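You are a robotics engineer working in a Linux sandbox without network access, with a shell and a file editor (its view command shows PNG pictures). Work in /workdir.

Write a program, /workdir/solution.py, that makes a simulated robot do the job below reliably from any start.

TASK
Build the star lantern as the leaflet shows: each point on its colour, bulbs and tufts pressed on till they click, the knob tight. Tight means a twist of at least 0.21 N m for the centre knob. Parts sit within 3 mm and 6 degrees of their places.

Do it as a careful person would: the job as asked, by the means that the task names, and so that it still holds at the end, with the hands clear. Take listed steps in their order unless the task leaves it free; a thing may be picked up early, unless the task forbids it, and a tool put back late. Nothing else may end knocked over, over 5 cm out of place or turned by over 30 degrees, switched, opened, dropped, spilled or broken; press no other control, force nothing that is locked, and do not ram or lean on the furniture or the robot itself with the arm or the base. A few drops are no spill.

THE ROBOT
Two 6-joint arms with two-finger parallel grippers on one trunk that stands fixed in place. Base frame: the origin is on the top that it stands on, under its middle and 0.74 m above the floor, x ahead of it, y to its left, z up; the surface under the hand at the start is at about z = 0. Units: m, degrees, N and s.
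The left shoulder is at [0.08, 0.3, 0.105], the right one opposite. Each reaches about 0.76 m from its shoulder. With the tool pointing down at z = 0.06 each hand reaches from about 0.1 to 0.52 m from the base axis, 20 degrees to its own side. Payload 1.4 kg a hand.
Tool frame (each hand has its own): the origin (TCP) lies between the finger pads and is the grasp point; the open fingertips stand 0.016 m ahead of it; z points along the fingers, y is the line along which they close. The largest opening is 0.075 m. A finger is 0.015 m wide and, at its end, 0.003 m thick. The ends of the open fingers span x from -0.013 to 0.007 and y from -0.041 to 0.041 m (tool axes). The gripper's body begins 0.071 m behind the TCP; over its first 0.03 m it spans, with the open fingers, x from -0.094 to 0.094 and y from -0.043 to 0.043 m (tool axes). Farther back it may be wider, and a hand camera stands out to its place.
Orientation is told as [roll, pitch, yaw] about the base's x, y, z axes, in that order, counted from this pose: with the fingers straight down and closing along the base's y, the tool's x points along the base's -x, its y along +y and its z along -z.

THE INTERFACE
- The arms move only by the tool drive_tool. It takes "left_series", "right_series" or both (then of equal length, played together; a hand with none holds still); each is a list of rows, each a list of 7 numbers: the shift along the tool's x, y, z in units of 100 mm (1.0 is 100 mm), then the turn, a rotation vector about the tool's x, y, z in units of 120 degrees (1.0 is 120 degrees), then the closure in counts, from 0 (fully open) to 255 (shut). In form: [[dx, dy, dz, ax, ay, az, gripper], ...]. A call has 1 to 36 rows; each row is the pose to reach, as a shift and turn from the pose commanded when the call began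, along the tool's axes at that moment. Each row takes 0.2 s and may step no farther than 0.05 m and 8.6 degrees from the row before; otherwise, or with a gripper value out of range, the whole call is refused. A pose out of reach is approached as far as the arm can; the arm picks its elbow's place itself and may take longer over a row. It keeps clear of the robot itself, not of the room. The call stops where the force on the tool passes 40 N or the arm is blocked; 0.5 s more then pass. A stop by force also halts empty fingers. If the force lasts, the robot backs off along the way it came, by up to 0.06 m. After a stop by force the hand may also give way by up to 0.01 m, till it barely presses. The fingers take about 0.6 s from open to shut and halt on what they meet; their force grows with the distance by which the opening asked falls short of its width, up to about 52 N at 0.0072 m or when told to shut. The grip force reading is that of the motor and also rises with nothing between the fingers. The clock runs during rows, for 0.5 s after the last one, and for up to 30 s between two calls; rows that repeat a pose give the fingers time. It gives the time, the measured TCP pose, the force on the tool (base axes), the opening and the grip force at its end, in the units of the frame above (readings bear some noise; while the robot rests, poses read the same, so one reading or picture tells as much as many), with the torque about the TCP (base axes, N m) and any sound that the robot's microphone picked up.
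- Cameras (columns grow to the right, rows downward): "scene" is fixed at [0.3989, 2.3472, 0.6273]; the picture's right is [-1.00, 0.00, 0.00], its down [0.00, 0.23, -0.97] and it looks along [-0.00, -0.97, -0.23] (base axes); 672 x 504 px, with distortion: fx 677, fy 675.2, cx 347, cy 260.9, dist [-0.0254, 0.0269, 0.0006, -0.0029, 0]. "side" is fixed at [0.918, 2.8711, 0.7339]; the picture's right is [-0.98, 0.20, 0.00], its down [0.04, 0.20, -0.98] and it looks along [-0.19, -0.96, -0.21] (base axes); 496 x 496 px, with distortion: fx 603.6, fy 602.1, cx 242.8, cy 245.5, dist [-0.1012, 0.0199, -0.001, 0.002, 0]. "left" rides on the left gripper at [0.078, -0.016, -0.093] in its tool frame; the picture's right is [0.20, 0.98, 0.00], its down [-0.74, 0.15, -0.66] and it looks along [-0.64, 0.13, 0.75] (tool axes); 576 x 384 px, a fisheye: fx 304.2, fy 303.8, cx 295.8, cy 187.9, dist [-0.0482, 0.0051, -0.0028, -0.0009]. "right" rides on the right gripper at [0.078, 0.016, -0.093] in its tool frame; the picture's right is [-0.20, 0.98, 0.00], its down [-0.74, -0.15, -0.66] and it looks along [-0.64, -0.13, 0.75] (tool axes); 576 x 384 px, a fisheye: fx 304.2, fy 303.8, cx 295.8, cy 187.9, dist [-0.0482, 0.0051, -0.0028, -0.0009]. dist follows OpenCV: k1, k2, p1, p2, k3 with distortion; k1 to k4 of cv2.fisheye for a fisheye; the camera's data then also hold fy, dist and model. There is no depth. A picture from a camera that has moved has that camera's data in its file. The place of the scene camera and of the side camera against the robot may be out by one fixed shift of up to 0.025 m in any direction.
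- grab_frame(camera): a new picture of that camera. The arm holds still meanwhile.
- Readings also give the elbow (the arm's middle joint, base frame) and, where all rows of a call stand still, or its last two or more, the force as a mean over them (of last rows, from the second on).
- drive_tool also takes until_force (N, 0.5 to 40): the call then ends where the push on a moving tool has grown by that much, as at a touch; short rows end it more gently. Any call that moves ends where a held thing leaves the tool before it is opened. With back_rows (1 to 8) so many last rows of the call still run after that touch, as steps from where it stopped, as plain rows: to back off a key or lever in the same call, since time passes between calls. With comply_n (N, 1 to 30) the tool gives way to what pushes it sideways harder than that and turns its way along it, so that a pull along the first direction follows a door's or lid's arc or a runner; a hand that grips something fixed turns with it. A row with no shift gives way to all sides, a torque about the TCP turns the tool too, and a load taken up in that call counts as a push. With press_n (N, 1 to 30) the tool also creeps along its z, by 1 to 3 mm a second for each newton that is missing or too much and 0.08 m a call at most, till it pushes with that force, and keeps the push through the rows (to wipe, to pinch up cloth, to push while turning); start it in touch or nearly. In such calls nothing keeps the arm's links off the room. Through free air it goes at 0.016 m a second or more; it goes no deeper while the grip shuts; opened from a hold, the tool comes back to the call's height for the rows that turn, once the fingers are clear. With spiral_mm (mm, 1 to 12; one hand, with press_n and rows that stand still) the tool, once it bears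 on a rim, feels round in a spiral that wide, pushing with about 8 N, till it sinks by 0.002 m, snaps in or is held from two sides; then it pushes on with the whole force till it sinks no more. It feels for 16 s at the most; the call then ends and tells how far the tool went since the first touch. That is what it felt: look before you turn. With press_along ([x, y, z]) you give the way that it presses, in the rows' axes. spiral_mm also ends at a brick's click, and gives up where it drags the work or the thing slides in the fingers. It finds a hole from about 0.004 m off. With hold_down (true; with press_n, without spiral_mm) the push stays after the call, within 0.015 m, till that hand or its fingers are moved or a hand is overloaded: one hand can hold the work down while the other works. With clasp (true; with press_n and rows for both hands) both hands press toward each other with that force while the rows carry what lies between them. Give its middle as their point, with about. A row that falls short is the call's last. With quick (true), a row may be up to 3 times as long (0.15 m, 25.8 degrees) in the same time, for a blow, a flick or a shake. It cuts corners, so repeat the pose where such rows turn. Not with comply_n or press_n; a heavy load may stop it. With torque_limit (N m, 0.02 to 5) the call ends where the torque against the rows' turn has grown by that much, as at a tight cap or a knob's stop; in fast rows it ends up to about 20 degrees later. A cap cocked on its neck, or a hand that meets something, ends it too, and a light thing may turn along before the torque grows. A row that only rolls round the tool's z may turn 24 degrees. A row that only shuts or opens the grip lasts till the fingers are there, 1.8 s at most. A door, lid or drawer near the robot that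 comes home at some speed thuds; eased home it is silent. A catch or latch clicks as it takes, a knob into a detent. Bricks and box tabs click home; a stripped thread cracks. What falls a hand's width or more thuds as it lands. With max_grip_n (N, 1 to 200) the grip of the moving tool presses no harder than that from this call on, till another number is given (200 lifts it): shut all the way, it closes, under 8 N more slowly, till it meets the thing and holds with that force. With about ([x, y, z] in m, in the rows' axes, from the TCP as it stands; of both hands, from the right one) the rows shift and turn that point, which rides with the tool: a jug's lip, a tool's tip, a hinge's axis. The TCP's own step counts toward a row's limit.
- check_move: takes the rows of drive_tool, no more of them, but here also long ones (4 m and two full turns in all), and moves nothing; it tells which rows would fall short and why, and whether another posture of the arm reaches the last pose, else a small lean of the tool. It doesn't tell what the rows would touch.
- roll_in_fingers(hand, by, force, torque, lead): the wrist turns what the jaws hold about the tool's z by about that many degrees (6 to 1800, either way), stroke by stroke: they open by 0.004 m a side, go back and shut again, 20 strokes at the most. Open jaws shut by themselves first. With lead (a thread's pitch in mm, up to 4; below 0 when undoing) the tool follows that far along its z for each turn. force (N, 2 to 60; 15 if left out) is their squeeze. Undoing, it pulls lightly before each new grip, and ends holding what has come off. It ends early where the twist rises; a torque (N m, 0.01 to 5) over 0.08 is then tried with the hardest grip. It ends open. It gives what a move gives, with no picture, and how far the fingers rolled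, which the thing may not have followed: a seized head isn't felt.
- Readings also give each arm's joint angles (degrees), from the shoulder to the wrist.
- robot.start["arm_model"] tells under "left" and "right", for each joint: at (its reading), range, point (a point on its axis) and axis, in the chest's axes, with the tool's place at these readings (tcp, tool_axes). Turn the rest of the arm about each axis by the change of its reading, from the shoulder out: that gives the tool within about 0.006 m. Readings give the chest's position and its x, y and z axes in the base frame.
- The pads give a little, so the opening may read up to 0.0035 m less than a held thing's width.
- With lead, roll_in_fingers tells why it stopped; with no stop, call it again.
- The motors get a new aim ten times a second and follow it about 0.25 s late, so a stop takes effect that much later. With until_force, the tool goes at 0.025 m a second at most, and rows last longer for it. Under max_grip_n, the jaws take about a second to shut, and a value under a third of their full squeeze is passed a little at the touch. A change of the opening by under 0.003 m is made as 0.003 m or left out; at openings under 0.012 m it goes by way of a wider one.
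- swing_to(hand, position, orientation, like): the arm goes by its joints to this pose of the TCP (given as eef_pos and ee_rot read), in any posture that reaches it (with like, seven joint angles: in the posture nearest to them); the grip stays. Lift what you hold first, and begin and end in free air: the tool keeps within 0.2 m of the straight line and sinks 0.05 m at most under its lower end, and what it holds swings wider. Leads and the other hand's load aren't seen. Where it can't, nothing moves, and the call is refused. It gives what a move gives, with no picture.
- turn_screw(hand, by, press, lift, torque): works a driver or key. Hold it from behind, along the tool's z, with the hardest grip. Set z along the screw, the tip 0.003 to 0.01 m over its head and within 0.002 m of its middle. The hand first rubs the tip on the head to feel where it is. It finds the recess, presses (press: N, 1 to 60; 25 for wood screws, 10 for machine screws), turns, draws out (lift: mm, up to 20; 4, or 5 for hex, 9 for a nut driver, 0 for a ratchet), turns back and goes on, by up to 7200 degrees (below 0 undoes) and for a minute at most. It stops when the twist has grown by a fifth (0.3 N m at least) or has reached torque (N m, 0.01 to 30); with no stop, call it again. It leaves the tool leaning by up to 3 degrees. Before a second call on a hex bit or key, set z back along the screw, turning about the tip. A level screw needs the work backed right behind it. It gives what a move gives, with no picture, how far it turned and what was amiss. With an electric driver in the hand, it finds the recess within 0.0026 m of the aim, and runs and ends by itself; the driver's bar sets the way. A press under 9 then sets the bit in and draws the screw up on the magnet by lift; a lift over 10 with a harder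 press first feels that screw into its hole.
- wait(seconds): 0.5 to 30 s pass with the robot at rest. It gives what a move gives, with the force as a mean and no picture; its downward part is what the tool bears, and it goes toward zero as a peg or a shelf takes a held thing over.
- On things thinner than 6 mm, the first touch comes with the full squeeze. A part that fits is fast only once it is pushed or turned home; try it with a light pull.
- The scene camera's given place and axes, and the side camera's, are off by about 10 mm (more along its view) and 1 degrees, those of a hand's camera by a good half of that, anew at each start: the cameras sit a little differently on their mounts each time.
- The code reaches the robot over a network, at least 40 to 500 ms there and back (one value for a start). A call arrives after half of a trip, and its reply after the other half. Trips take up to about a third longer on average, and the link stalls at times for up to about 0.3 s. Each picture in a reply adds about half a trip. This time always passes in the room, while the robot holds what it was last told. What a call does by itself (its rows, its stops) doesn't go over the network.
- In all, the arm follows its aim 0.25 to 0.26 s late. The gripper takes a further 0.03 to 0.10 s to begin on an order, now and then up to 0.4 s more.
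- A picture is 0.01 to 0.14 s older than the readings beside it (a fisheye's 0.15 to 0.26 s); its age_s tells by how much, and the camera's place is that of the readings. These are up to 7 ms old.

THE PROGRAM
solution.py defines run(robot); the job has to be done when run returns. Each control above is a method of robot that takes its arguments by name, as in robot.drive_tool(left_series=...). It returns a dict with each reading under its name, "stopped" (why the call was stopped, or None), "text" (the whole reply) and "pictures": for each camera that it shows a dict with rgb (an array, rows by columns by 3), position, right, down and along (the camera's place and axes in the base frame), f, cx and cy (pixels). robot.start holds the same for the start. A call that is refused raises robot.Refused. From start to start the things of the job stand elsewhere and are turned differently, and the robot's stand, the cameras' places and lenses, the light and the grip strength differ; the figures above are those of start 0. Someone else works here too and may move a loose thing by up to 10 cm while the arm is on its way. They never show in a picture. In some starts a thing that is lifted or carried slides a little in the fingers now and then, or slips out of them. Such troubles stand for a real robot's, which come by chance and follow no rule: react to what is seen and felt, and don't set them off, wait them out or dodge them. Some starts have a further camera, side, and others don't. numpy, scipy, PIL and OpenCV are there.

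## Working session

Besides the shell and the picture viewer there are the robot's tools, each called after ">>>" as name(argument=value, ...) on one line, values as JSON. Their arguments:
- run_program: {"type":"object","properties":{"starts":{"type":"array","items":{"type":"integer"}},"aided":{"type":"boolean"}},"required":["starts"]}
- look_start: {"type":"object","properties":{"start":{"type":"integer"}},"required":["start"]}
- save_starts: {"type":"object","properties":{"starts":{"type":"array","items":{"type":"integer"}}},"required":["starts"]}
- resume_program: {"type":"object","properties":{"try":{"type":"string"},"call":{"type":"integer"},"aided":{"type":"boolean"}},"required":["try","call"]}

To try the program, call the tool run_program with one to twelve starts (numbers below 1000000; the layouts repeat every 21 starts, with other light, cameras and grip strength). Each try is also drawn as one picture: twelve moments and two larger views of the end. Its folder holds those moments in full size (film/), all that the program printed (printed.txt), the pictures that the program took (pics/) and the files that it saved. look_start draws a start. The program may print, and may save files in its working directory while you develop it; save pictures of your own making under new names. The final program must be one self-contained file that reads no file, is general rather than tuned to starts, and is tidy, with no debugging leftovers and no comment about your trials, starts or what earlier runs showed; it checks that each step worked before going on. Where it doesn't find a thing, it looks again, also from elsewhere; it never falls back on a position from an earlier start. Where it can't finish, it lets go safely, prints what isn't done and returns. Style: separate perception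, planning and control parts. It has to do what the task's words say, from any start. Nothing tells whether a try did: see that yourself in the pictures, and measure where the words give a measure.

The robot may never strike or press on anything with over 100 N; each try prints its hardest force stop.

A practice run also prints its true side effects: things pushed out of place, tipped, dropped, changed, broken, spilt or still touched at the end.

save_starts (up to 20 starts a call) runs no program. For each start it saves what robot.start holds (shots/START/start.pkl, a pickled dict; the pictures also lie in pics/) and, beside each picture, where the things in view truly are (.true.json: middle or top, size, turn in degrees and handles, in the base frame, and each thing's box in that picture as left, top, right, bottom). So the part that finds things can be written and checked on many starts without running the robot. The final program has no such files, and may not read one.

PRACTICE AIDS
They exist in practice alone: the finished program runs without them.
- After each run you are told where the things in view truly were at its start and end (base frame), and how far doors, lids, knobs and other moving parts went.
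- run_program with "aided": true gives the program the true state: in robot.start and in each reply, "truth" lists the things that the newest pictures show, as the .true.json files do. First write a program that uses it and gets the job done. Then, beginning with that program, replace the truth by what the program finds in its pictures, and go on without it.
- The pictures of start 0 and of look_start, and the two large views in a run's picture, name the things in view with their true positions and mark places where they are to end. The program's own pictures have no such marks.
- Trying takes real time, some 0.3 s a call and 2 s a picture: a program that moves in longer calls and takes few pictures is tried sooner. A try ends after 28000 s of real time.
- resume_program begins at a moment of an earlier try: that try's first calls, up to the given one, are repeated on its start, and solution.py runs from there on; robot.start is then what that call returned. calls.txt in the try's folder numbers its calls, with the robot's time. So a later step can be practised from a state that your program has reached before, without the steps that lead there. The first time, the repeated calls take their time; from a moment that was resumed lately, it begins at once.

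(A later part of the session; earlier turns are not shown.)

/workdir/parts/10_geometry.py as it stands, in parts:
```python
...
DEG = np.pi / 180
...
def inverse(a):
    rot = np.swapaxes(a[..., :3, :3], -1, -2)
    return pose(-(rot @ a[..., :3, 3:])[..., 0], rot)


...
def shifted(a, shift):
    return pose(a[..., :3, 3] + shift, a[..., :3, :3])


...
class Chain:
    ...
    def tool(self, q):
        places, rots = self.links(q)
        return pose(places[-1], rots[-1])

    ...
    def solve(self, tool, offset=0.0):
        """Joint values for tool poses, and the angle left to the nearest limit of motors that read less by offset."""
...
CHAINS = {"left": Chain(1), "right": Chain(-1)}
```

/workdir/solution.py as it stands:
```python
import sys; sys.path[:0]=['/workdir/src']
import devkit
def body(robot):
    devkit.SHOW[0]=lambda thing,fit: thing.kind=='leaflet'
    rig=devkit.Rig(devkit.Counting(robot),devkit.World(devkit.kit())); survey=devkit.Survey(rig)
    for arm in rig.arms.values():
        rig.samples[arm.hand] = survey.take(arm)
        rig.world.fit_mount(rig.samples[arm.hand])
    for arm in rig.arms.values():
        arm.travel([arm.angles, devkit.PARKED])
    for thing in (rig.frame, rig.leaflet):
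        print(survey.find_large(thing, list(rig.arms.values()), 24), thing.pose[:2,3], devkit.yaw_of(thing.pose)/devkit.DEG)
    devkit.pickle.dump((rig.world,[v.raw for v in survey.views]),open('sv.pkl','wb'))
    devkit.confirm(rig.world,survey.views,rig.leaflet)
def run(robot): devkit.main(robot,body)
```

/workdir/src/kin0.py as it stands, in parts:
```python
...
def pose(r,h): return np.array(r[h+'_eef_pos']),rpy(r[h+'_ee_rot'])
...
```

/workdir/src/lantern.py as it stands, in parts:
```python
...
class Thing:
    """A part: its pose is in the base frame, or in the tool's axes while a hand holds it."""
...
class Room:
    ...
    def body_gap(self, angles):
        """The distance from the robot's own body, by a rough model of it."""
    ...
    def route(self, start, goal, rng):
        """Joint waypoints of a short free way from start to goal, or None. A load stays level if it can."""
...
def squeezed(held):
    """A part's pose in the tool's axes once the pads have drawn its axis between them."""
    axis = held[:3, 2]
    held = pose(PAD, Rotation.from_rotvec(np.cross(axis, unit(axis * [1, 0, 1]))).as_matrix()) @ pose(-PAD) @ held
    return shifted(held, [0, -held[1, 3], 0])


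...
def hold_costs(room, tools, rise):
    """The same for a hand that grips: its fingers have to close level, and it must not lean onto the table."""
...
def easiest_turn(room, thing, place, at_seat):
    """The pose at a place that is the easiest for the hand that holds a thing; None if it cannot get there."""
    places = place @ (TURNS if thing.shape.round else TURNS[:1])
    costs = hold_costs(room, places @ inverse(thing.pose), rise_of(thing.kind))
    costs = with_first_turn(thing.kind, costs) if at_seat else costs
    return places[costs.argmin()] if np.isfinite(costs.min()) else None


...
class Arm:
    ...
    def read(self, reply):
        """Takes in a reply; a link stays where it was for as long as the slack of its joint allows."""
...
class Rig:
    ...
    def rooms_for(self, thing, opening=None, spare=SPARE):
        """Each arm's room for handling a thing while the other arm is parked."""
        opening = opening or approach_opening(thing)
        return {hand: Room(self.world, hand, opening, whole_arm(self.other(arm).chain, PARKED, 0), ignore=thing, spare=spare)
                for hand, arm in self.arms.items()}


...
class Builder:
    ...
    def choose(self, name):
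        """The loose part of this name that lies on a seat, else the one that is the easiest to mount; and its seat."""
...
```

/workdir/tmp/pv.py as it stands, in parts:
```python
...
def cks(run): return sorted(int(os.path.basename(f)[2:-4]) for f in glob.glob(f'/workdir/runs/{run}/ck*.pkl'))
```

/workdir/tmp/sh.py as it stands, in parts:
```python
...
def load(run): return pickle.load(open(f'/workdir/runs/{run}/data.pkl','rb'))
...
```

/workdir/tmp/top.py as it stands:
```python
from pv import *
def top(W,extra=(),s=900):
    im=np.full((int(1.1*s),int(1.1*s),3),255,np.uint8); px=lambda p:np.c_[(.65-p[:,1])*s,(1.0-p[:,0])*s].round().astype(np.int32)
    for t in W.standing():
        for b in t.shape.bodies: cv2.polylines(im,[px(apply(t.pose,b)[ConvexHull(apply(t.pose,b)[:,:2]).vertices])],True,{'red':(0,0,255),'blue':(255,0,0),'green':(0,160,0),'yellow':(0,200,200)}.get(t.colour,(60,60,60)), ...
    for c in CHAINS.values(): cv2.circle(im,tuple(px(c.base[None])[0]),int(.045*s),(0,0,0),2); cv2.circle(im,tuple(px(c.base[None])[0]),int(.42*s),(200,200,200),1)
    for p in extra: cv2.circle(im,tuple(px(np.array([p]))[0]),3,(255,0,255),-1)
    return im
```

```bash
cd /workdir/runs && awk '/== white point/{p=1} /@414/{exit} p' 046_start127/log.txt | grep -v "fit #.*good1\|trim\|miss " | cut -c1-170 | head -30; echo; awk '/== rosette/{p=1} /== knob/{exit} p' 046_start131/log.txt | grep -v "trim" | grep -v "fit #.*point good1" | cut -c1-150 | head -75
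```

```text
  == white point right cost 4.10 pitch 30 [ 0.17 -0.2 ]  @380
  grip off [-0.41  0.74  0.05 -1.95  1.42  0.04] 
  opening 0.0150 55.40 
  held [-1.61  0.35  0.86 -0.19 -1.    1.25] 
  !! TROUBLE there is no free way for the arm @393
  !! TROUBLE there is no free way for the arm @395
  set down [-0.87  1.15  0.38 -0.55  0.98  0.07] 

  == rosette left cost 1.90 pitch 35 [ 0.39 -0.17]  @431
   fit #433 rosette good1 m0.96 t0.98 n94 [ 0.61  2.33  0.27  0.22 -0.21 -0.12]
   fit #435 rosette good1 m0.96 t0.98 n89 [ 0.81  1.55 -2.8   0.15 -0.63  0.11]
   fit #437 rosette good1 m0.92 t0.98 n90 [-1.85  0.88 -3.66 -0.1   2.53 -0.57]
  miss 1.78 
   fit #443 rosette good1 m0.92 t0.98 n90 [-1.48  0.99 -3.53 -0.04  2.06 -0.48]
  miss 0.42 
   fit #447 rosette good1 m0.94 t0.97 n83 [-0.56  0.92 -4.07  0.04  1.24 -0.25]
  grip off [ 0.6   0.32  2.48  0.25  0.24 -1.2 ] 
  opening 0.0257 35.00 
   fit #450 rosette good1 m0.93 t0.96 n82 [ 0.22  1.03 -3.8   0.17 -0.4   0.3 ]
  held [ 1.13  0.09  1.97 -0.68 -0.32 -0.89] 
   fit #452 frame good1 m0.79 t0.47 n81 [ 0.07  0.16  0.38 -0.04  0.12 -0.03]
   fit #452 rosette good1 m0.84 t0.97 n82 [ 0.18  0.79 -3.94  0.26 -0.28  0.17]
  seat rosette [-0.97 -0.08 29.83  0.04 -0.05 -0.  ]
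   fit #454 frame good0 m0.54 t0.70 n28 [-0.01 -0.   -0.07 -0.    0.02 -0.  ]
   fit #454 rosette good1 m0.84 t0.97 n81 [ 0.1   0.81 -3.78  0.03 -0.35  0.09]
  miss 2.06 
   fit #462 frame good1 m0.67 t0.70 n27 [-0.09  0.02  0.04 -0.   -0.02  0.  ]
   fit #462 rosette good1 m0.86 t0.97 n81 [ 0.11  0.73 -3.62  0.07 -0.17  0.13]
  miss 0.42 
  seat rosette [-0.16  0.29 24.25  1.02  1.35 -0.  ]
  dipped rosette [-0.16  0.29 24.25  1.02  1.35 -0.  ]
  seat rosette [17.55 -6.9  19.28  2.5   2.43  0.  ]
  !! TROUBLE the rosette has come down beside its seat @465
   fit #469 frame good1 m0.69 t0.80 n88 [ 0.2  -0.24 -0.44  0.02  0.06  0.01]
  slide? False [-0.29 -0.92  4.47 12.21  0.77  1.68] 
   fit #469 rosette good1 m0.65 t0.78 n85 [-0.29 -0.92  4.47 12.21  0.77  1.68]
  seat rosette [-0.26  0.27 29.79 -0.04  0.07  0.  ]
   fit #471 frame good1 m0.62 t0.70 n29 [-0.04  0.01  0.06  0.   -0.03  0.01]
  slide? False [-0.29 -0.38  2.33 11.    0.75  1.79] 
   fit #471 rosette good1 m0.55 t0.79 n85 [-0.29 -0.38  2.33 11.    0.75  1.79]
  miss 1.46 
   fit #475 frame good0 m0.61 t0.70 n28 [ 0.02  0.01 -0.02 -0.    0.   -0.  ]
  slide? False [-0.27 -0.66  3.25 10.66  0.51  1.08] 
   fit #475 rosette good1 m0.62 t0.72 n84 [-0.27 -0.66  3.25 10.66  0.51  1.08]
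  miss 0.23 
  seat rosette [ 0.98 -0.77 24.47  0.63  2.45  0.  ]
  dipped rosette [ 0.98 -0.77 24.47  0.63  2.45  0.  ]
  seat rosette [22.06 -7.85 19.17  2.59  2.96  0.  ]
  !! TROUBLE the rosette has come down beside its seat @478
  slide? False [-0.25 -0.14 -0.27 10.2   1.52  1.42] 
   fit #482 rosette good1 m0.65 t0.73 n82 [-0.25 -0.14 -0.27 10.2   1.52  1.42]
  set down [ 4.5   4.56  4.88  0.36 -0.65 -0.29] 
   fit #489 rosette good1 m0.92 t0.98 n92 [ 1.63  1.13 -4.96  0.11 -0.14 -0.04]
   fit #491 frame good1 m0.74 t0.85 n174 [ 0.16 -0.52 -0.17  0.04 -0.02  0.06]
   fit #493 frame good1 m0.75 t0.73 n225 [-0.05 -0.39 -0.21  0.06  0.02 -0.05]
   fit #495 frame good1 m0.77 t0.68 n237 [ 0.12  0.16  0.08 -0.03  0.05 -0.03]
  !! knocked away [] @497
   find rosette 4 views [array([278., 555.,   0.,   0.])] True [0.24 0.22 0.18] 1s
   fit #499 frame good1 m0.74 t0.68 n156 [-0.6  -0.47 -0.52  0.06 -0.06 -0.05]
   fit #505 frame good1 m0.77 t0.71 n181 [ 0.04 -0.14  0.04  0.   -0.    0.01]
   find rosette 4 views [array([278., 555.,   0.,   0.])] True [0.2  0.19 0.14] 1s
  seat rosette [  5.21 222.38 -53.47  -0.02  -0.02  -0.  ]
  == slide left [0.27 0.33] [90.  0.  0.] @505
   fit #507 frame good1 m0.85 t0.80 n220 [-0.07 -0.24 -0.04  0.03  0.03 -0.04]
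   fit #509 frame good1 m0.80 t0.70 n182 [ 0.14 -0.18 -0.1   0.04 -0.1   0.07]
   fit #511 frame good1 m0.75 t0.80 n167 [ 0.28 -0.12 -0.17  0.02  0.04 -0.01]
  miss 0.56 
   fit #513 frame good1 m0.77 t0.80 n162 [-0.   -0.09 -0.05  0.01 -0.03  0.03]
  grip off [ 0.51 -0.52  2.92 -0.23  0.32 -0.18] 
  opening 0.0077 23.20 
   find frame 1 views  True [ 0.12 -0.79 -0.86] 1s
   fit #522 frame good1 m0.73 t0.86 n214 [-0.52 -0.15  0.14  0.02 -0.02 -0.02]
   fit #524 frame good1 m0.73 t0.90 n255 [-0.46 -0.19  0.38 -0.02  0.03 -0.14]
  seat rosette [-48.8  220.99 -53.62  -0.07  -0.02  -0.  ]
  == slide left [0.33 0.33] [30. 10.  0.] @525
   fit #527 frame good1 m0.81 t0.80 n218 [ 0.1  -0.07  0.2   0.02 -0.05 -0.01]
   fit #529 frame good1 m0.84 t0.70 n190 [ 0.22  0.04  0.11 -0.01  0.01 -0.02]
   fit #531 frame good1 m0.77 t0.80 n161 [ 0.06 -0.05  0.    0.01 -0.   -0.02]
  miss 0.74 
   fit #534 frame good1 m0.75 t0.80 n162 [-0.09 -0.01  0.14 -0.01 -0.06  0.04]
  grip off [-0.37  0.32  1.56  0.09  0.38 -0.37] 
  opening 0.0077 23.20 
   find frame 1 views  True [ 0.15 -0.76 -0.76] 2s
```

```bash
cd /workdir/runs && awk '/== tuft right.*@966/{p=1} /@1367/{exit} p' 046_start145/log.txt | grep -v "trim\|miss\|fit #.*good1" | cut -c1-120 | awk 'NR<45'; awk '/== tuft right.*@966/{p=1} /@1208/{exit} p' 046_start145/log.txt | grep "fit #" | sed -n '8,22p' | cut -c1-120; grep "==" 046_start145/log.txt | tail -12
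```

```text
  == tuft right cost 1.00 pitch 10 [0.14 0.04]  @966
  grip off [-0.33 -0.22  1.44 -0.45  0.2   0.23] 
  opening 0.0260 28.80 
  held [-0.31 -0.04  1.46  0.05 -0.35  0.28] 
  seat tuft [ 2.88  4.96 22.19 -0.02 -1.06  0.  ]
   fit #981 frame good0 m0.30 t0.80 n74 [ 0.2  -0.24 -0.21  0.02  0.03 -0.02]
   fit #1002 frame good0 m0.55 t0.80 n73 [-0.12  0.04 -0.04  0.   -0.03  0.02]
  seat tuft [ 2.3   0.63 23.12 -2.51 -1.37  0.  ]
  dipped tuft [ 1.35  5.49 16.32 -2.72 -0.5   0.  ]
  seat tuft [ 2.    1.81 14.96 -4.98 -0.7   0.  ]
  seat tuft [ 2.   10.97 19.63  1.   -1.22  0.  ]
   fit #1022 frame good0 m0.61 t0.80 n69 [-0.11 -0.03 -0.04  0.01 -0.02  0.01]
  seat tuft [ 1.63  0.39 20.48 -3.19 -1.5   0.  ]
  dipped tuft [ 1.14  1.36 19.   -3.32 -1.09  0.  ]
  seat tuft [ 1.24 -0.93 17.82 -4.71 -1.15  0.  ]
  seat tuft [ 1.02  9.43 20.85  0.99 -1.02  0.  ]
   fit #1042 frame good0 m0.54 t0.80 n70 [-0.09 -0.09 -0.04  0.02 -0.02  0.01]
  seat tuft [-1.24  2.97 20.61 -1.61 -0.78  0.  ]
  dipped tuft [-1.7   3.01 20.86 -1.67 -0.45  0.  ]
  seat tuft [-1.5   1.67 19.65 -2.77 -0.52  0.  ]
  seat tuft [ 1.51  9.6  21.06  0.83 -0.71  0.  ]
   fit #1048 frame good0 m0.62 t0.80 n73 [-0.08 -0.1  -0.05  0.02 -0.01  0.  ]
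   fit #1063 frame good0 m0.59 t0.80 n73 [-0.11 -0.05 -0.04  0.02 -0.02  0.01]
  seat tuft [ 0.13  4.38 20.18 -1.44 -0.44  0.  ]
  dipped tuft [ 0.04  4.41 20.24 -1.37 -0.35  0.  ]
  seat tuft [ 0.16  2.86 19.22 -2.82 -0.45  0.  ]
  seat tuft [ 1.11  8.56 20.25  0.73 -1.    0.  ]
   fit #1069 frame good0 m0.57 t0.80 n72 [-0.1  -0.07 -0.03  0.02 -0.03  0.01]
   fit #1099 frame good0 m0.59 t0.80 n73 [-0.13  0.01 -0.02  0.01 -0.02  0.01]
  seat tuft [-0.75  5.39 20.73 -0.28 -0.53  0.  ]
  dipped tuft [-1.15  5.37 21.   -0.3  -0.33  0.  ]
  seat tuft [-0.67  4.25 20.29 -1.44 -0.5   0.  ]
  seat tuft [ 2.76  8.78 18.16  0.23 -1.17  0.  ]
   fit #1105 frame good0 m0.57 t0.80 n70 [-0.05 -0.09 -0.05  0.02 -0.   -0.  ]
   fit #1120 frame good0 m0.54 t0.80 n67 [-0.14 -0.07 -0.08  0.02 -0.03  0.01]
   fit #1126 frame good0 m0.54 t0.80 n67 [-0.14 -0.05 -0.05  0.02 -0.03  0.02]
  seat tuft [-1.21  2.51 17.97 -2.05 -0.36  0.  ]
  dipped tuft [-1.23  2.58 17.96 -2.05 -0.34  0.  ]
  seat tuft [-0.63  1.08 17.29 -3.04 -0.53  0.  ]
  seat tuft [-0.16  8.68 19.09  1.13 -1.18  0.  ]
   fit #1132 frame good0 m0.53 t0.80 n68 [-0.1  -0.13 -0.09  0.03 -0.03  0.02]
   fit #1162 frame good0 m0.62 t0.80 n65 [-0.08 -0.05 -0.03  0.01 -0.01  0.01]
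   fit #1177 frame good0 m0.49 t0.80 n65 [-0.04 -0.06 -0.04  0.01 -0.    0.  ]
  seat tuft [-3.41  3.53 19.43 -0.5  -0.52  0.  ]
   fit #979 red point good1 m0.86 t0.76 n168 [-1.26  0.73 -1.87 -0.32  0.02  0.61]
   fit #979 white point good1 m0.88 t0.93 n77 [ 0.03 -0.    0.23  0.02 -0.03  0.09]
   fit #979 tuft good1 m0.78 t0.86 n37 [ 0.06 -0.18  2.22  0.36 -0.16 -0.3 ]
   fit #981 frame good0 m0.30 t0.80 n74 [ 0.2  -0.24 -0.21  0.02  0.03 -0.02]
   fit #981 yellow point good1 m0.84 t0.70 n118 [0.06 1.29 0.26 0.11 0.21 0.46]
   fit #981 red point good1 m0.80 t0.76 n140 [-0.69 -0.93  0.77  0.91  0.48  1.27]
   fit #981 tuft good1 m0.70 t0.86 n37 [-0.08 -0.21  2.28  0.03 -0.63 -0.54]
   fit #996 frame good1 m0.64 t0.80 n72 [-0.34  0.05  0.03  0.   -0.07  0.03]
   fit #996 yellow point good1 m0.84 t0.67 n115 [-0.06  0.4   0.25  0.45  0.04  0.28]
   fit #996 red point good1 m0.81 t0.75 n136 [-0.06 -0.82  1.61  0.36 -0.34 -0.1 ]
   fit #996 tuft good1 m0.79 t0.81 n39 [-0.01  0.05  0.74 -0.19  0.03  0.16]
   fit #1002 yellow point good1 m0.84 t0.67 n114 [ 0.74  1.   -0.31 -0.1  -0.28  0.04]
   fit #1002 red point good1 m0.85 t0.80 n136 [-0.02 -0.92  1.52  0.3  -0.22  0.  ]
   fit #1002 frame good0 m0.55 t0.80 n73 [-0.12  0.04 -0.04  0.   -0.03  0.02]
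   fit #1002 tuft good1 m0.74 t0.77 n39 [ 0.03  0.1   0.23 -0.29  0.31  0.34]
  == green point right cost 7.20 pitch 50 [ 0.66 -0.1 ] [ 0.24 -0.06] @568
  == green point right cost 1.50 pitch 15 [ 0.24 -0.05]  @594
  == rosette right cost 1.90 pitch 25 [ 0.01 -0.12]  @623
  == knob right cost 2.40 pitch 15 [0.05 0.12]  @660
  == tighten right [ 15.  90. 150.] @688
  == tuft right cost 0.70 pitch 15 [0.21 0.04]  @899
  == tuft left cost 0.90 pitch 20 [0.44 0.12]  @936
  == tuft right cost 1.00 pitch 10 [0.14 0.04]  @966
  == slide right [ 0.47 -0.2 ] [-40.   0.   0.] @1375
  == tuft right cost 0.80 pitch 20 [ 0.33 -0.03]  @1398
  == tuft right cost 1.20 pitch 20 [ 0.28 -0.06]  @1433
  == tuft right cost 2.40 pitch 25 [ 0.11 -0.03]  @1471
```

```bash
cd /workdir/tmp && cat > t5.py <<'EOF'
from top import *
def moves(run):
    out=[]; f=open(f'/workdir/runs/{run}/moves.pkl','rb')
    while True:
        try: out.append(pickle.load(f))
        except EOFError: return out
if __name__=='__main__':
  for run,a,b in (('046_start127',388,400),('046_start142',412,426)):
    for m in moves(run):
        if a<=m[0]<=b: print(m[0],m[1],m[2],m[3],(m[6]/DEG).round(),CHAINS[m[1]].tool(m[6])[:3,3])
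    print(cks(run)[:10]); print(open(f'/workdir/runs/{run}/calls.txt').read().splitlines()[a:b])
EOF
python t5.py | cut -c1-400; sed -n '/^class Chain/,$p' ../parts/10_geometry.py
```

```text
389 right [] dip [ 57. -32. 141.  68.  28.  76.] [ 0.17 -0.21  0.07]
392 right ['point'] line [ 56. -31. 127.  81.  28.  75.] [ 0.17 -0.21  0.12]
395 right ['point'] line [ 56. -31. 126.  81.  28.  75.] [ 0.17 -0.21  0.13]
397 right ['point'] line [ 56. -31. 125.  82.  28.  75.] [ 0.17 -0.21  0.13]
398 right ['point'] travel [ 42. -19. 120.  52.   6.  10.] [ 0.26 -0.13  0.13]
400 right ['point'] line [ 42. -18. 134.  37.   5.  10.] [ 0.26 -0.13  0.07]
[56, 99, 131, 162, 202, 254, 283, 380, 458, 509]
['389 683.4 s drive_tool', '390 683.6 s grab_frame', '391 685.9 s drive_tool', '392 688.8 s drive_tool', '393 689.0 s grab_frame', '394 690.6 s drive_tool', '395 692.1 s drive_tool', '396 693.5 s drive_tool', '397 695.0 s drive_tool', '398 698.3 s drive_tool', '399 698.5 s grab_frame', '400 701.8 s drive_tool']
413 right [] dip [ 83. -17. 133.  54.  34.  72.] [ 0.14 -0.09  0.07]
414 right [] dip [ 83. -17. 133.  54.  34.  72.] [ 0.14 -0.09  0.07]
415 right [] dip [ 83. -17. 133.  54.  34.  72.] [ 0.14 -0.09  0.07]
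418 right ['point'] line [ 83. -19. 120.  68.  34.  70.] [ 0.14 -0.09  0.13]
421 right ['point'] line [ 83. -19. 120.  68.  34.  69.] [ 0.14 -0.09  0.13]
423 right ['point'] line [ 83. -19. 119.  69.  34.  68.] [ 0.14 -0.1   0.14]
424 right ['point'] travel [ 43. -21. 122.  44.  -4.  -5.] [ 0.26 -0.1   0.14]
426 right ['point'] line [ 42. -20. 136.  28.  -4.  -5.] [ 0.26 -0.1   0.08]
[56, 91, 128, 167, 199, 238, 277, 365]
['413 716.0 s drive_tool', '414 717.6 s drive_tool', '415 719.3 s drive_tool', '416 719.4 s grab_frame', '417 721.5 s drive_tool', '418 724.4 s drive_tool', '419 724.5 s grab_frame', '420 726.0 s drive_tool', '421 727.5 s drive_tool', '422 728.7 s drive_tool', '423 730.1 s drive_tool', '424 733.2 s drive_tool', '425 733.3 s grab_frame', '426 736.6 s drive_tool']
class Chain:
    """Kinematics of one arm. Joint values count in the sense of the link axes."""

    LIFT, UPPER, FORE = np.array([0.02, 0, 0]), np.array([0, 0, 0.264]), np.array([-0.06, 0, 0.245])
    WRIST, TOOL = np.array([0, 0, 0.074]), np.array([0.044, 0, 0.1663])
    AXES, RESERVE = (2, 1, 1, 1, 0, 2), np.array([1, 1, 1, 3.5, 1, 1]) * DEG

    def __init__(self, side):
        self.side = side
        self.base = np.array([0.06, 0.3 * side, 0.105])
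        self.sense = np.array([-side, 1, 1, 1, -side, -side])
        ends = np.array([[-148, -88, 2, -88, -88, -118], [173, 118, 175, 88, 88, 118]]) * DEG * self.sense
        self.low, self.high = ends.min(0), ends.max(0)

    def links(self, q):
        """Places of shoulder, elbow, two wrist joints and tool; axes of the six links."""
        rots = list(itertools.accumulate((turn(a, q[..., i]) for i, a in enumerate(self.AXES)), np.matmul))
        steps = [rots[0] @ self.LIFT, rots[1] @ self.UPPER, rots[2] @ self.FORE, rots[3] @ self.WRIST, rots[5] @ self.TOOL]
        return self.base + np.cumsum(steps, axis=0), rots

    def tool(self, q):
        places, rots = self.links(q)
        return pose(places[-1], rots[-1])

    def jacobian(self, q, point=None):
        """Twist of a point that rides with the tool, per unit of each joint."""
        places, rots = self.links(q)
        axes = np.array([rot[:, a] for rot, a in zip(rots, self.AXES)])
        pivots = np.vstack([self.base, places[:4], places[3]])
        return np.vstack([np.cross(axes, (places[4] if point is None else point) - pivots).T, axes.T])

    def solve(self, tool, offset=0.0):
        """Joint values for tool poses, and the angle left to the nearest limit of motors that read less by offset."""
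        rot = tool[..., :3, :3]
        wrist = tool[..., :3, 3] - rot @ self.TOOL - self.base
        q1 = bearing(wrist)
        rest = turn(2, -q1) @ rot
        total = np.arctan2(rest[..., 0, 2], rest[..., 2, 2]) % (2 * np.pi)
        r = np.hypot(wrist[..., 0], wrist[..., 1]) - self.LIFT[0] - self.WRIST[2] * np.sin(total)
        z = wrist[..., 2] - self.WRIST[2] * np.cos(total)
        a, b = self.UPPER[2], np.linalg.norm(self.FORE)
        bend = np.arccos(np.clip((r * r + z * z - a * a - b * b) / (2 * a * b), -1, 1))
        q2 = np.arctan2(r, z) - np.arctan2(b * np.sin(bend), a + b * np.cos(bend))
        q3 = bend + np.arctan2(-self.FORE[0], self.FORE[2])
        q5 = -np.arcsin(np.clip(rest[..., 1, 2], -1, 1))
        q = np.stack([q1, q2, q3, wrap(total - q2 - q3), q5, np.arctan2(rest[..., 1, 0], rest[..., 1, 1])], -1)
        return q, np.minimum((np.minimum(q - offset - self.low, self.high - q + offset) - self.RESERVE).min(-1), bend / 3 - DEG)


CHAINS = {"left": Chain(1), "right": Chain(-1)}
```

```bash
cd /workdir/tmp && cat > t6.py <<'EOF'
from t5 import *
for run,n,k in (('046_start127',380,392),('046_start142',365,418)):
    B=ck(run,n); W=B.world; rig=B.rig; part,seat=B.choose('white point'); goal=B.frame.pose@seat
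    m=[m for m in moves(run) if m[0]==k][0]; arm=rig.arms['right']
    m0=[m for m in moves(run) if m[0]<k and m[3]=='dip'][-1]
    held=squeezed(inverse(arm.calibration.tool(m0[6]))@part.pose)
    room=rig.rooms_for(part)['right']
    print(run,'frame',B.frame.pose[:2,3],'easiest',easiest_turn(room,Thing.__new__(Thing),goal,True) if 0 else hold_costs(room,(goal@inverse(held))[None],.06))
    W.put(part,held,HELD_SPREAD,'right')
    tool=goal@pose([BESIDE,0,OVER_POINTS])@inverse(held)
    angles,margins=arm.calibration.solve(np.array([shifted(tool,UP*h) for h in (0.04,0.025,0.012,0,-.02,-.05)]))
    arm.opening=.015
    R=rig.room(arm); print((angles/DEG).round(),margins/DEG,R.body_gap(angles)*1000,R.gap(angles)*1000,'start',R.gap(m[6][None])*1000,R.body_gap(m[6][None])*1000)
    for q in angles[:4]:
        r=R.route(m[6],q,rig.rng); print(None if r is None else len(r),end=' ')
    print()
EOF
python t6.py
```

```text
046_start127 frame [ 0.47 -0.07] easiest [1.67]
[[ 20.  57.  14.  88. -20. -41.]
 [ 20.  59.  14.  87. -20. -41.]
 [ 20.  60.  14.  86. -20. -41.]
 [ 20.  61.  14.  85. -20. -41.]
 [ 20.  53.  35.  72. -20. -41.]
 [ 20.  49.  48.  62. -20. -41.]] [-2.05 -1.   -1.   -1.    6.17 10.34] [110.86 112.77 114.5  116.16 136.32 151.9 ] [12.42 17.91 16.64  7.85 -1.71 -8.07] start [35.] [53.84]
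5 5 4 4 
046_start142 frame [ 0.46 -0.05] easiest [inf]
[[ 19.  58.  14.  90. -31. -55.]
 [ 20.  59.  14.  88. -31. -55.]
 [ 20.  60.  14.  87. -31. -55.]
 [ 20.  61.  14.  86. -31. -55.]
 [ 20.  63.  14.  84. -31. -55.]
 [ 20.  54.  39.  68. -31. -55.]] [-5.26 -3.92 -2.73 -1.6  -1.    7.46] [108.86 110.71 112.4  114.02 116.84 142.06] [ 8.32 13.09 12.01  3.24 -1.19 -8.3 ] start [34.07] [65.6]
5 4 5 5 
```

```bash
cd /workdir && sed -n '108,140p;/^def rosette_shape/,/^def leaflet_shape/p;/^def block_shape/,$p' parts/20_shapes.py; sed -n 1,100p parts/10_geometry.py | grep -v '^$' | head -90
```

```text
        return np.vstack(self.bodies)

    @cached_property
    def radius(self):
        return np.hypot(*self.corners.T[:2]).max()

    @cached_property
    def extent(self):
        return np.linalg.norm(self.corners, axis=1).max()

    @cached_property
    def height(self):
        return self.corners[:, 2].max()

    def edges(self, eye):
        """Points, directions and inner colours of all edges, as seen from eye."""
        pieces = [self] + [self.underside] * bool(self.underside and unit(eye)[2] < 0.2)
        found = [line for piece in pieces for line in piece.lines]
        found += [(*along(outline(cloud, eye), min(self.spacing, 3 * MM)), c) for piece in pieces for cloud, c in piece.rounds]
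        inner = [np.full(len(p), COLOURS.index(c) if c else -1) for p, _, c in found]
        return np.vstack([f[0] for f in found]), np.vstack([f[1] for f in found]), np.concatenate(inner)


def spun(points, angle):
    return np.asarray(points, float) @ turn(2, angle)[:2, :2].T


SOCKET_AT, STUD_AT = 66.0, 135.0
PLATE = [(137.2, 0), (57.4, 34.6), (26.4, 12.1), (26.4, -12.1), (57.4, -34.6)]


def frame_shape():
    """The star frame: origin under its post, x toward the red plate."""
def rosette_shape():
    shape = Shape(3, True)
    shape.solid(lathe([(44, 0), (44, 5.5)], count=12))
    shape.line(lathe([(26.8, 5.5)], count=48), "red")
    shape.turned([(13.85, 5.5), (13.85, 17)], "yellow", rims=[(4.35, 17)])
    shape.paint(lathe([(34, 5.5)], count=12), "white")
    shape.paint(lathe([(21, 5.5)], count=12), "red")
    shape.paint(lathe([(9, 17)], count=4), "yellow")
    return shape


def leaflet_shape():
def block_shape():
    shape = Shape(4)
    shape.solid(prism(list(itertools.product((-105, 105), (-17, 17))), 0, 16))
    return shape


# One finger as (x, distance outward from its pad, z) in the tool's axes.
FINGER = {"tip": (8.7, -0.35, 13.8), "nail": (6.6, 3.2, 13.0), "waist": (6.7, 7.55, -12.2), "heel": (6.7, 24.4, -52.4),
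          "tip_back": (-7.0, -0.3, 13.5), "root_back": (-53.6, 2.4, -39.5), "root": (5.9, 3.1, -53.4)}
FINGER_SOLIDS = (
    [(8.7, -0.3, 13.8), (-7, -0.3, 13.5), (6.6, 3.2, 13), (-7, 3.2, 13), (7, 7.6, -12), (7.6, 1, -12), (-29.5, 1, -12), (-29.5, 6, -12)],
    [(7, 7.6, -12), (7.6, 1, -12), (-29.5, 1, -12), (-29.5, 6, -12), (7, 25, -53), (6, 3, -53), (-66, 3, -53), (-66, 25, -53)],
    list(itertools.product((8, -92), (3, 25), (-53, -72))),
)
PALM = np.array(list(itertools.product((10, -94), (-45, 45), (-59, -100)))) * MM


def hand_shape(opening, camera_y=0.0):
    """The fingers at an opening, with the edges that the hand's own camera sees."""
    shape = Shape(3)
    for side in (-1, 1):
        def place(points):
            return (np.array(points) * MM + [0, opening / 2, 0]) * [1, side, 1]
        for cloud in FINGER_SOLIDS:
            shape.solid(place(cloud))
        gap = opening / 2 - side * camera_y
        inner = ["root_back", "tip_back"] if gap > 0.012 else ["root"] if gap < -0.006 else []
        corners = place([FINGER[name] for name in inner + ["tip", "nail", "waist", "heel"]])
        shape.line(corners[::-side], "dark", closed=False)
    shape.solid(PALM)
    return shape
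import itertools
from contextlib import suppress
from dataclasses import dataclass
from functools import cached_property, partial
import cv2
import numpy as np
from scipy.sparse.csgraph import dijkstra
from scipy.spatial import ConvexHull
from scipy.spatial.transform import Rotation
# =============================================================================
# Geometry and kinematics (metres, radians; poses are 4 x 4 matrices)
# =============================================================================
MM = 1e-3
DEG = np.pi / 180
UP = np.array([0.0, 0.0, 1.0])
def unit(v):
    return v / (np.linalg.norm(v, axis=-1, keepdims=True) + 1e-12)
def wrap(angle):
    return (angle + np.pi) % (2 * np.pi) - np.pi
def turn(axis, angle):
    """Rotation matrices about the x (0), y (1) or z (2) axis."""
    angle = np.asarray(angle, float)
    i, j = (axis + 1) % 3, (axis + 2) % 3
    rot = np.zeros(angle.shape + (3, 3))
    rot[..., axis, axis] = 1
    rot[..., i, i] = rot[..., j, j] = np.cos(angle)
    rot[..., j, i] = np.sin(angle)
    rot[..., i, j] = -np.sin(angle)
    return rot
def pose(place=(0, 0, 0), rot=np.eye(3)):
    place, rot = np.asarray(place, float), np.asarray(rot, float)
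    out = np.zeros(np.broadcast_shapes(place.shape[:-1], rot.shape[:-2]) + (4, 4))
    out[..., :3, :3], out[..., :3, 3], out[..., 3, 3] = rot, place, 1
    return out
def flat_pose(x, y, yaw=0.0, z=0.0):
    return pose(np.stack(np.broadcast_arrays(x, y, z), -1), turn(2, yaw))
def inverse(a):
    rot = np.swapaxes(a[..., :3, :3], -1, -2)
    return pose(-(rot @ a[..., :3, 3:])[..., 0], rot)
def apply(a, points):
    """Points (n x 3) carried by one pose or by a stack of poses."""
    return points @ np.swapaxes(a[..., :3, :3], -1, -2) + a[..., None, :3, 3]
def shifted(a, shift):
    return pose(a[..., :3, 3] + shift, a[..., :3, :3])
def nudged(a, twist):
    """A pose shifted and turned about its own origin, along its parent's axes."""
    return pose(a[:3, 3] + twist[:3], Rotation.from_rotvec(twist[3:]).as_matrix() @ a[:3, :3])
def difference(a, b):
    """The twist that nudges pose b into pose a."""
    return np.r_[a[:3, 3] - b[:3, 3], Rotation.from_matrix(a[:3, :3] @ b[:3, :3].T).as_rotvec()]
def yaw_of(a):
    return np.arctan2(a[..., 1, 0], a[..., 0, 0])
def bearing(v):
    return np.arctan2(v[..., 1], v[..., 0])
def lean_of(a):
    return np.arccos(np.clip(a[2, 2], -1, 1))
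DOWN = np.diag([-1.0, 1.0, -1.0])
def tool_turn(heading, pitch, roll=0.0):
    """Tool axes for fingers that lean from straight down by pitch toward heading."""
    return turn(2, heading) @ turn(1, -np.asarray(pitch)) @ turn(2, roll) @ DOWN
class Chain:
    """Kinematics of one arm. Joint values count in the sense of the link axes."""
    LIFT, UPPER, FORE = np.array([0.02, 0, 0]), np.array([0, 0, 0.264]), np.array([-0.06, 0, 0.245])
    WRIST, TOOL = np.array([0, 0, 0.074]), np.array([0.044, 0, 0.1663])
```

```bash
cd /workdir; ls; wc -l parts/*; ls runs | tail -30; cat build.py
```

```text
build.py
parts
pics
runs
shots
solution.py
src
start0
tmp
   145 parts/10_geometry.py
   281 parts/20_shapes.py
   107 parts/30_vision.py
   422 parts/40_world.py
   247 parts/45_search.py
   164 parts/50_room.py
    58 parts/52_views.py
   212 parts/55_grips.py
    74 parts/57_reach.py
   210 parts/60_control.py
    95 parts/65_rig.py
   174 parts/67_survey.py
   282 parts/68_skills.py
   203 parts/70_task.py
  2674 total
042_start71
042_start78
043_start78
044_start101
044_start103
044_start104
044_start85
044_start96
044_start97
045_start105
045_start107
045_start108
045_start109
045_start110
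045_start111
045_start112
045_start114
045_start115
045_start116
045_start121
045_start123
046_start114
046_start127
046_start131
046_start135
046_start136
046_start140
046_start142
046_start145
047_start145
import glob,sys,re
src=''.join(open(f).read() for f in sorted(glob.glob('/workdir/parts/[0-9]*.py')))
open('/workdir/src/lantern.py','w').write(src)
final=''.join(l for l in src.splitlines(True) if not re.match(r'\s*log(_\w+)?\(',l) and not l.rstrip().endswith('# dev'))
compile(final,'final','exec'); open('/workdir/src/final.py','w').write(final)
if 'final' in sys.argv: open('/workdir/solution.py','w').write(final)
if 'dev' in sys.argv: open('/workdir/solution.py','w').write("import sys; sys.path[:0]=['/workdir/src']\nimport devkit\ndef run(robot): devkit.main(robot,devkit.whole)\n")
```

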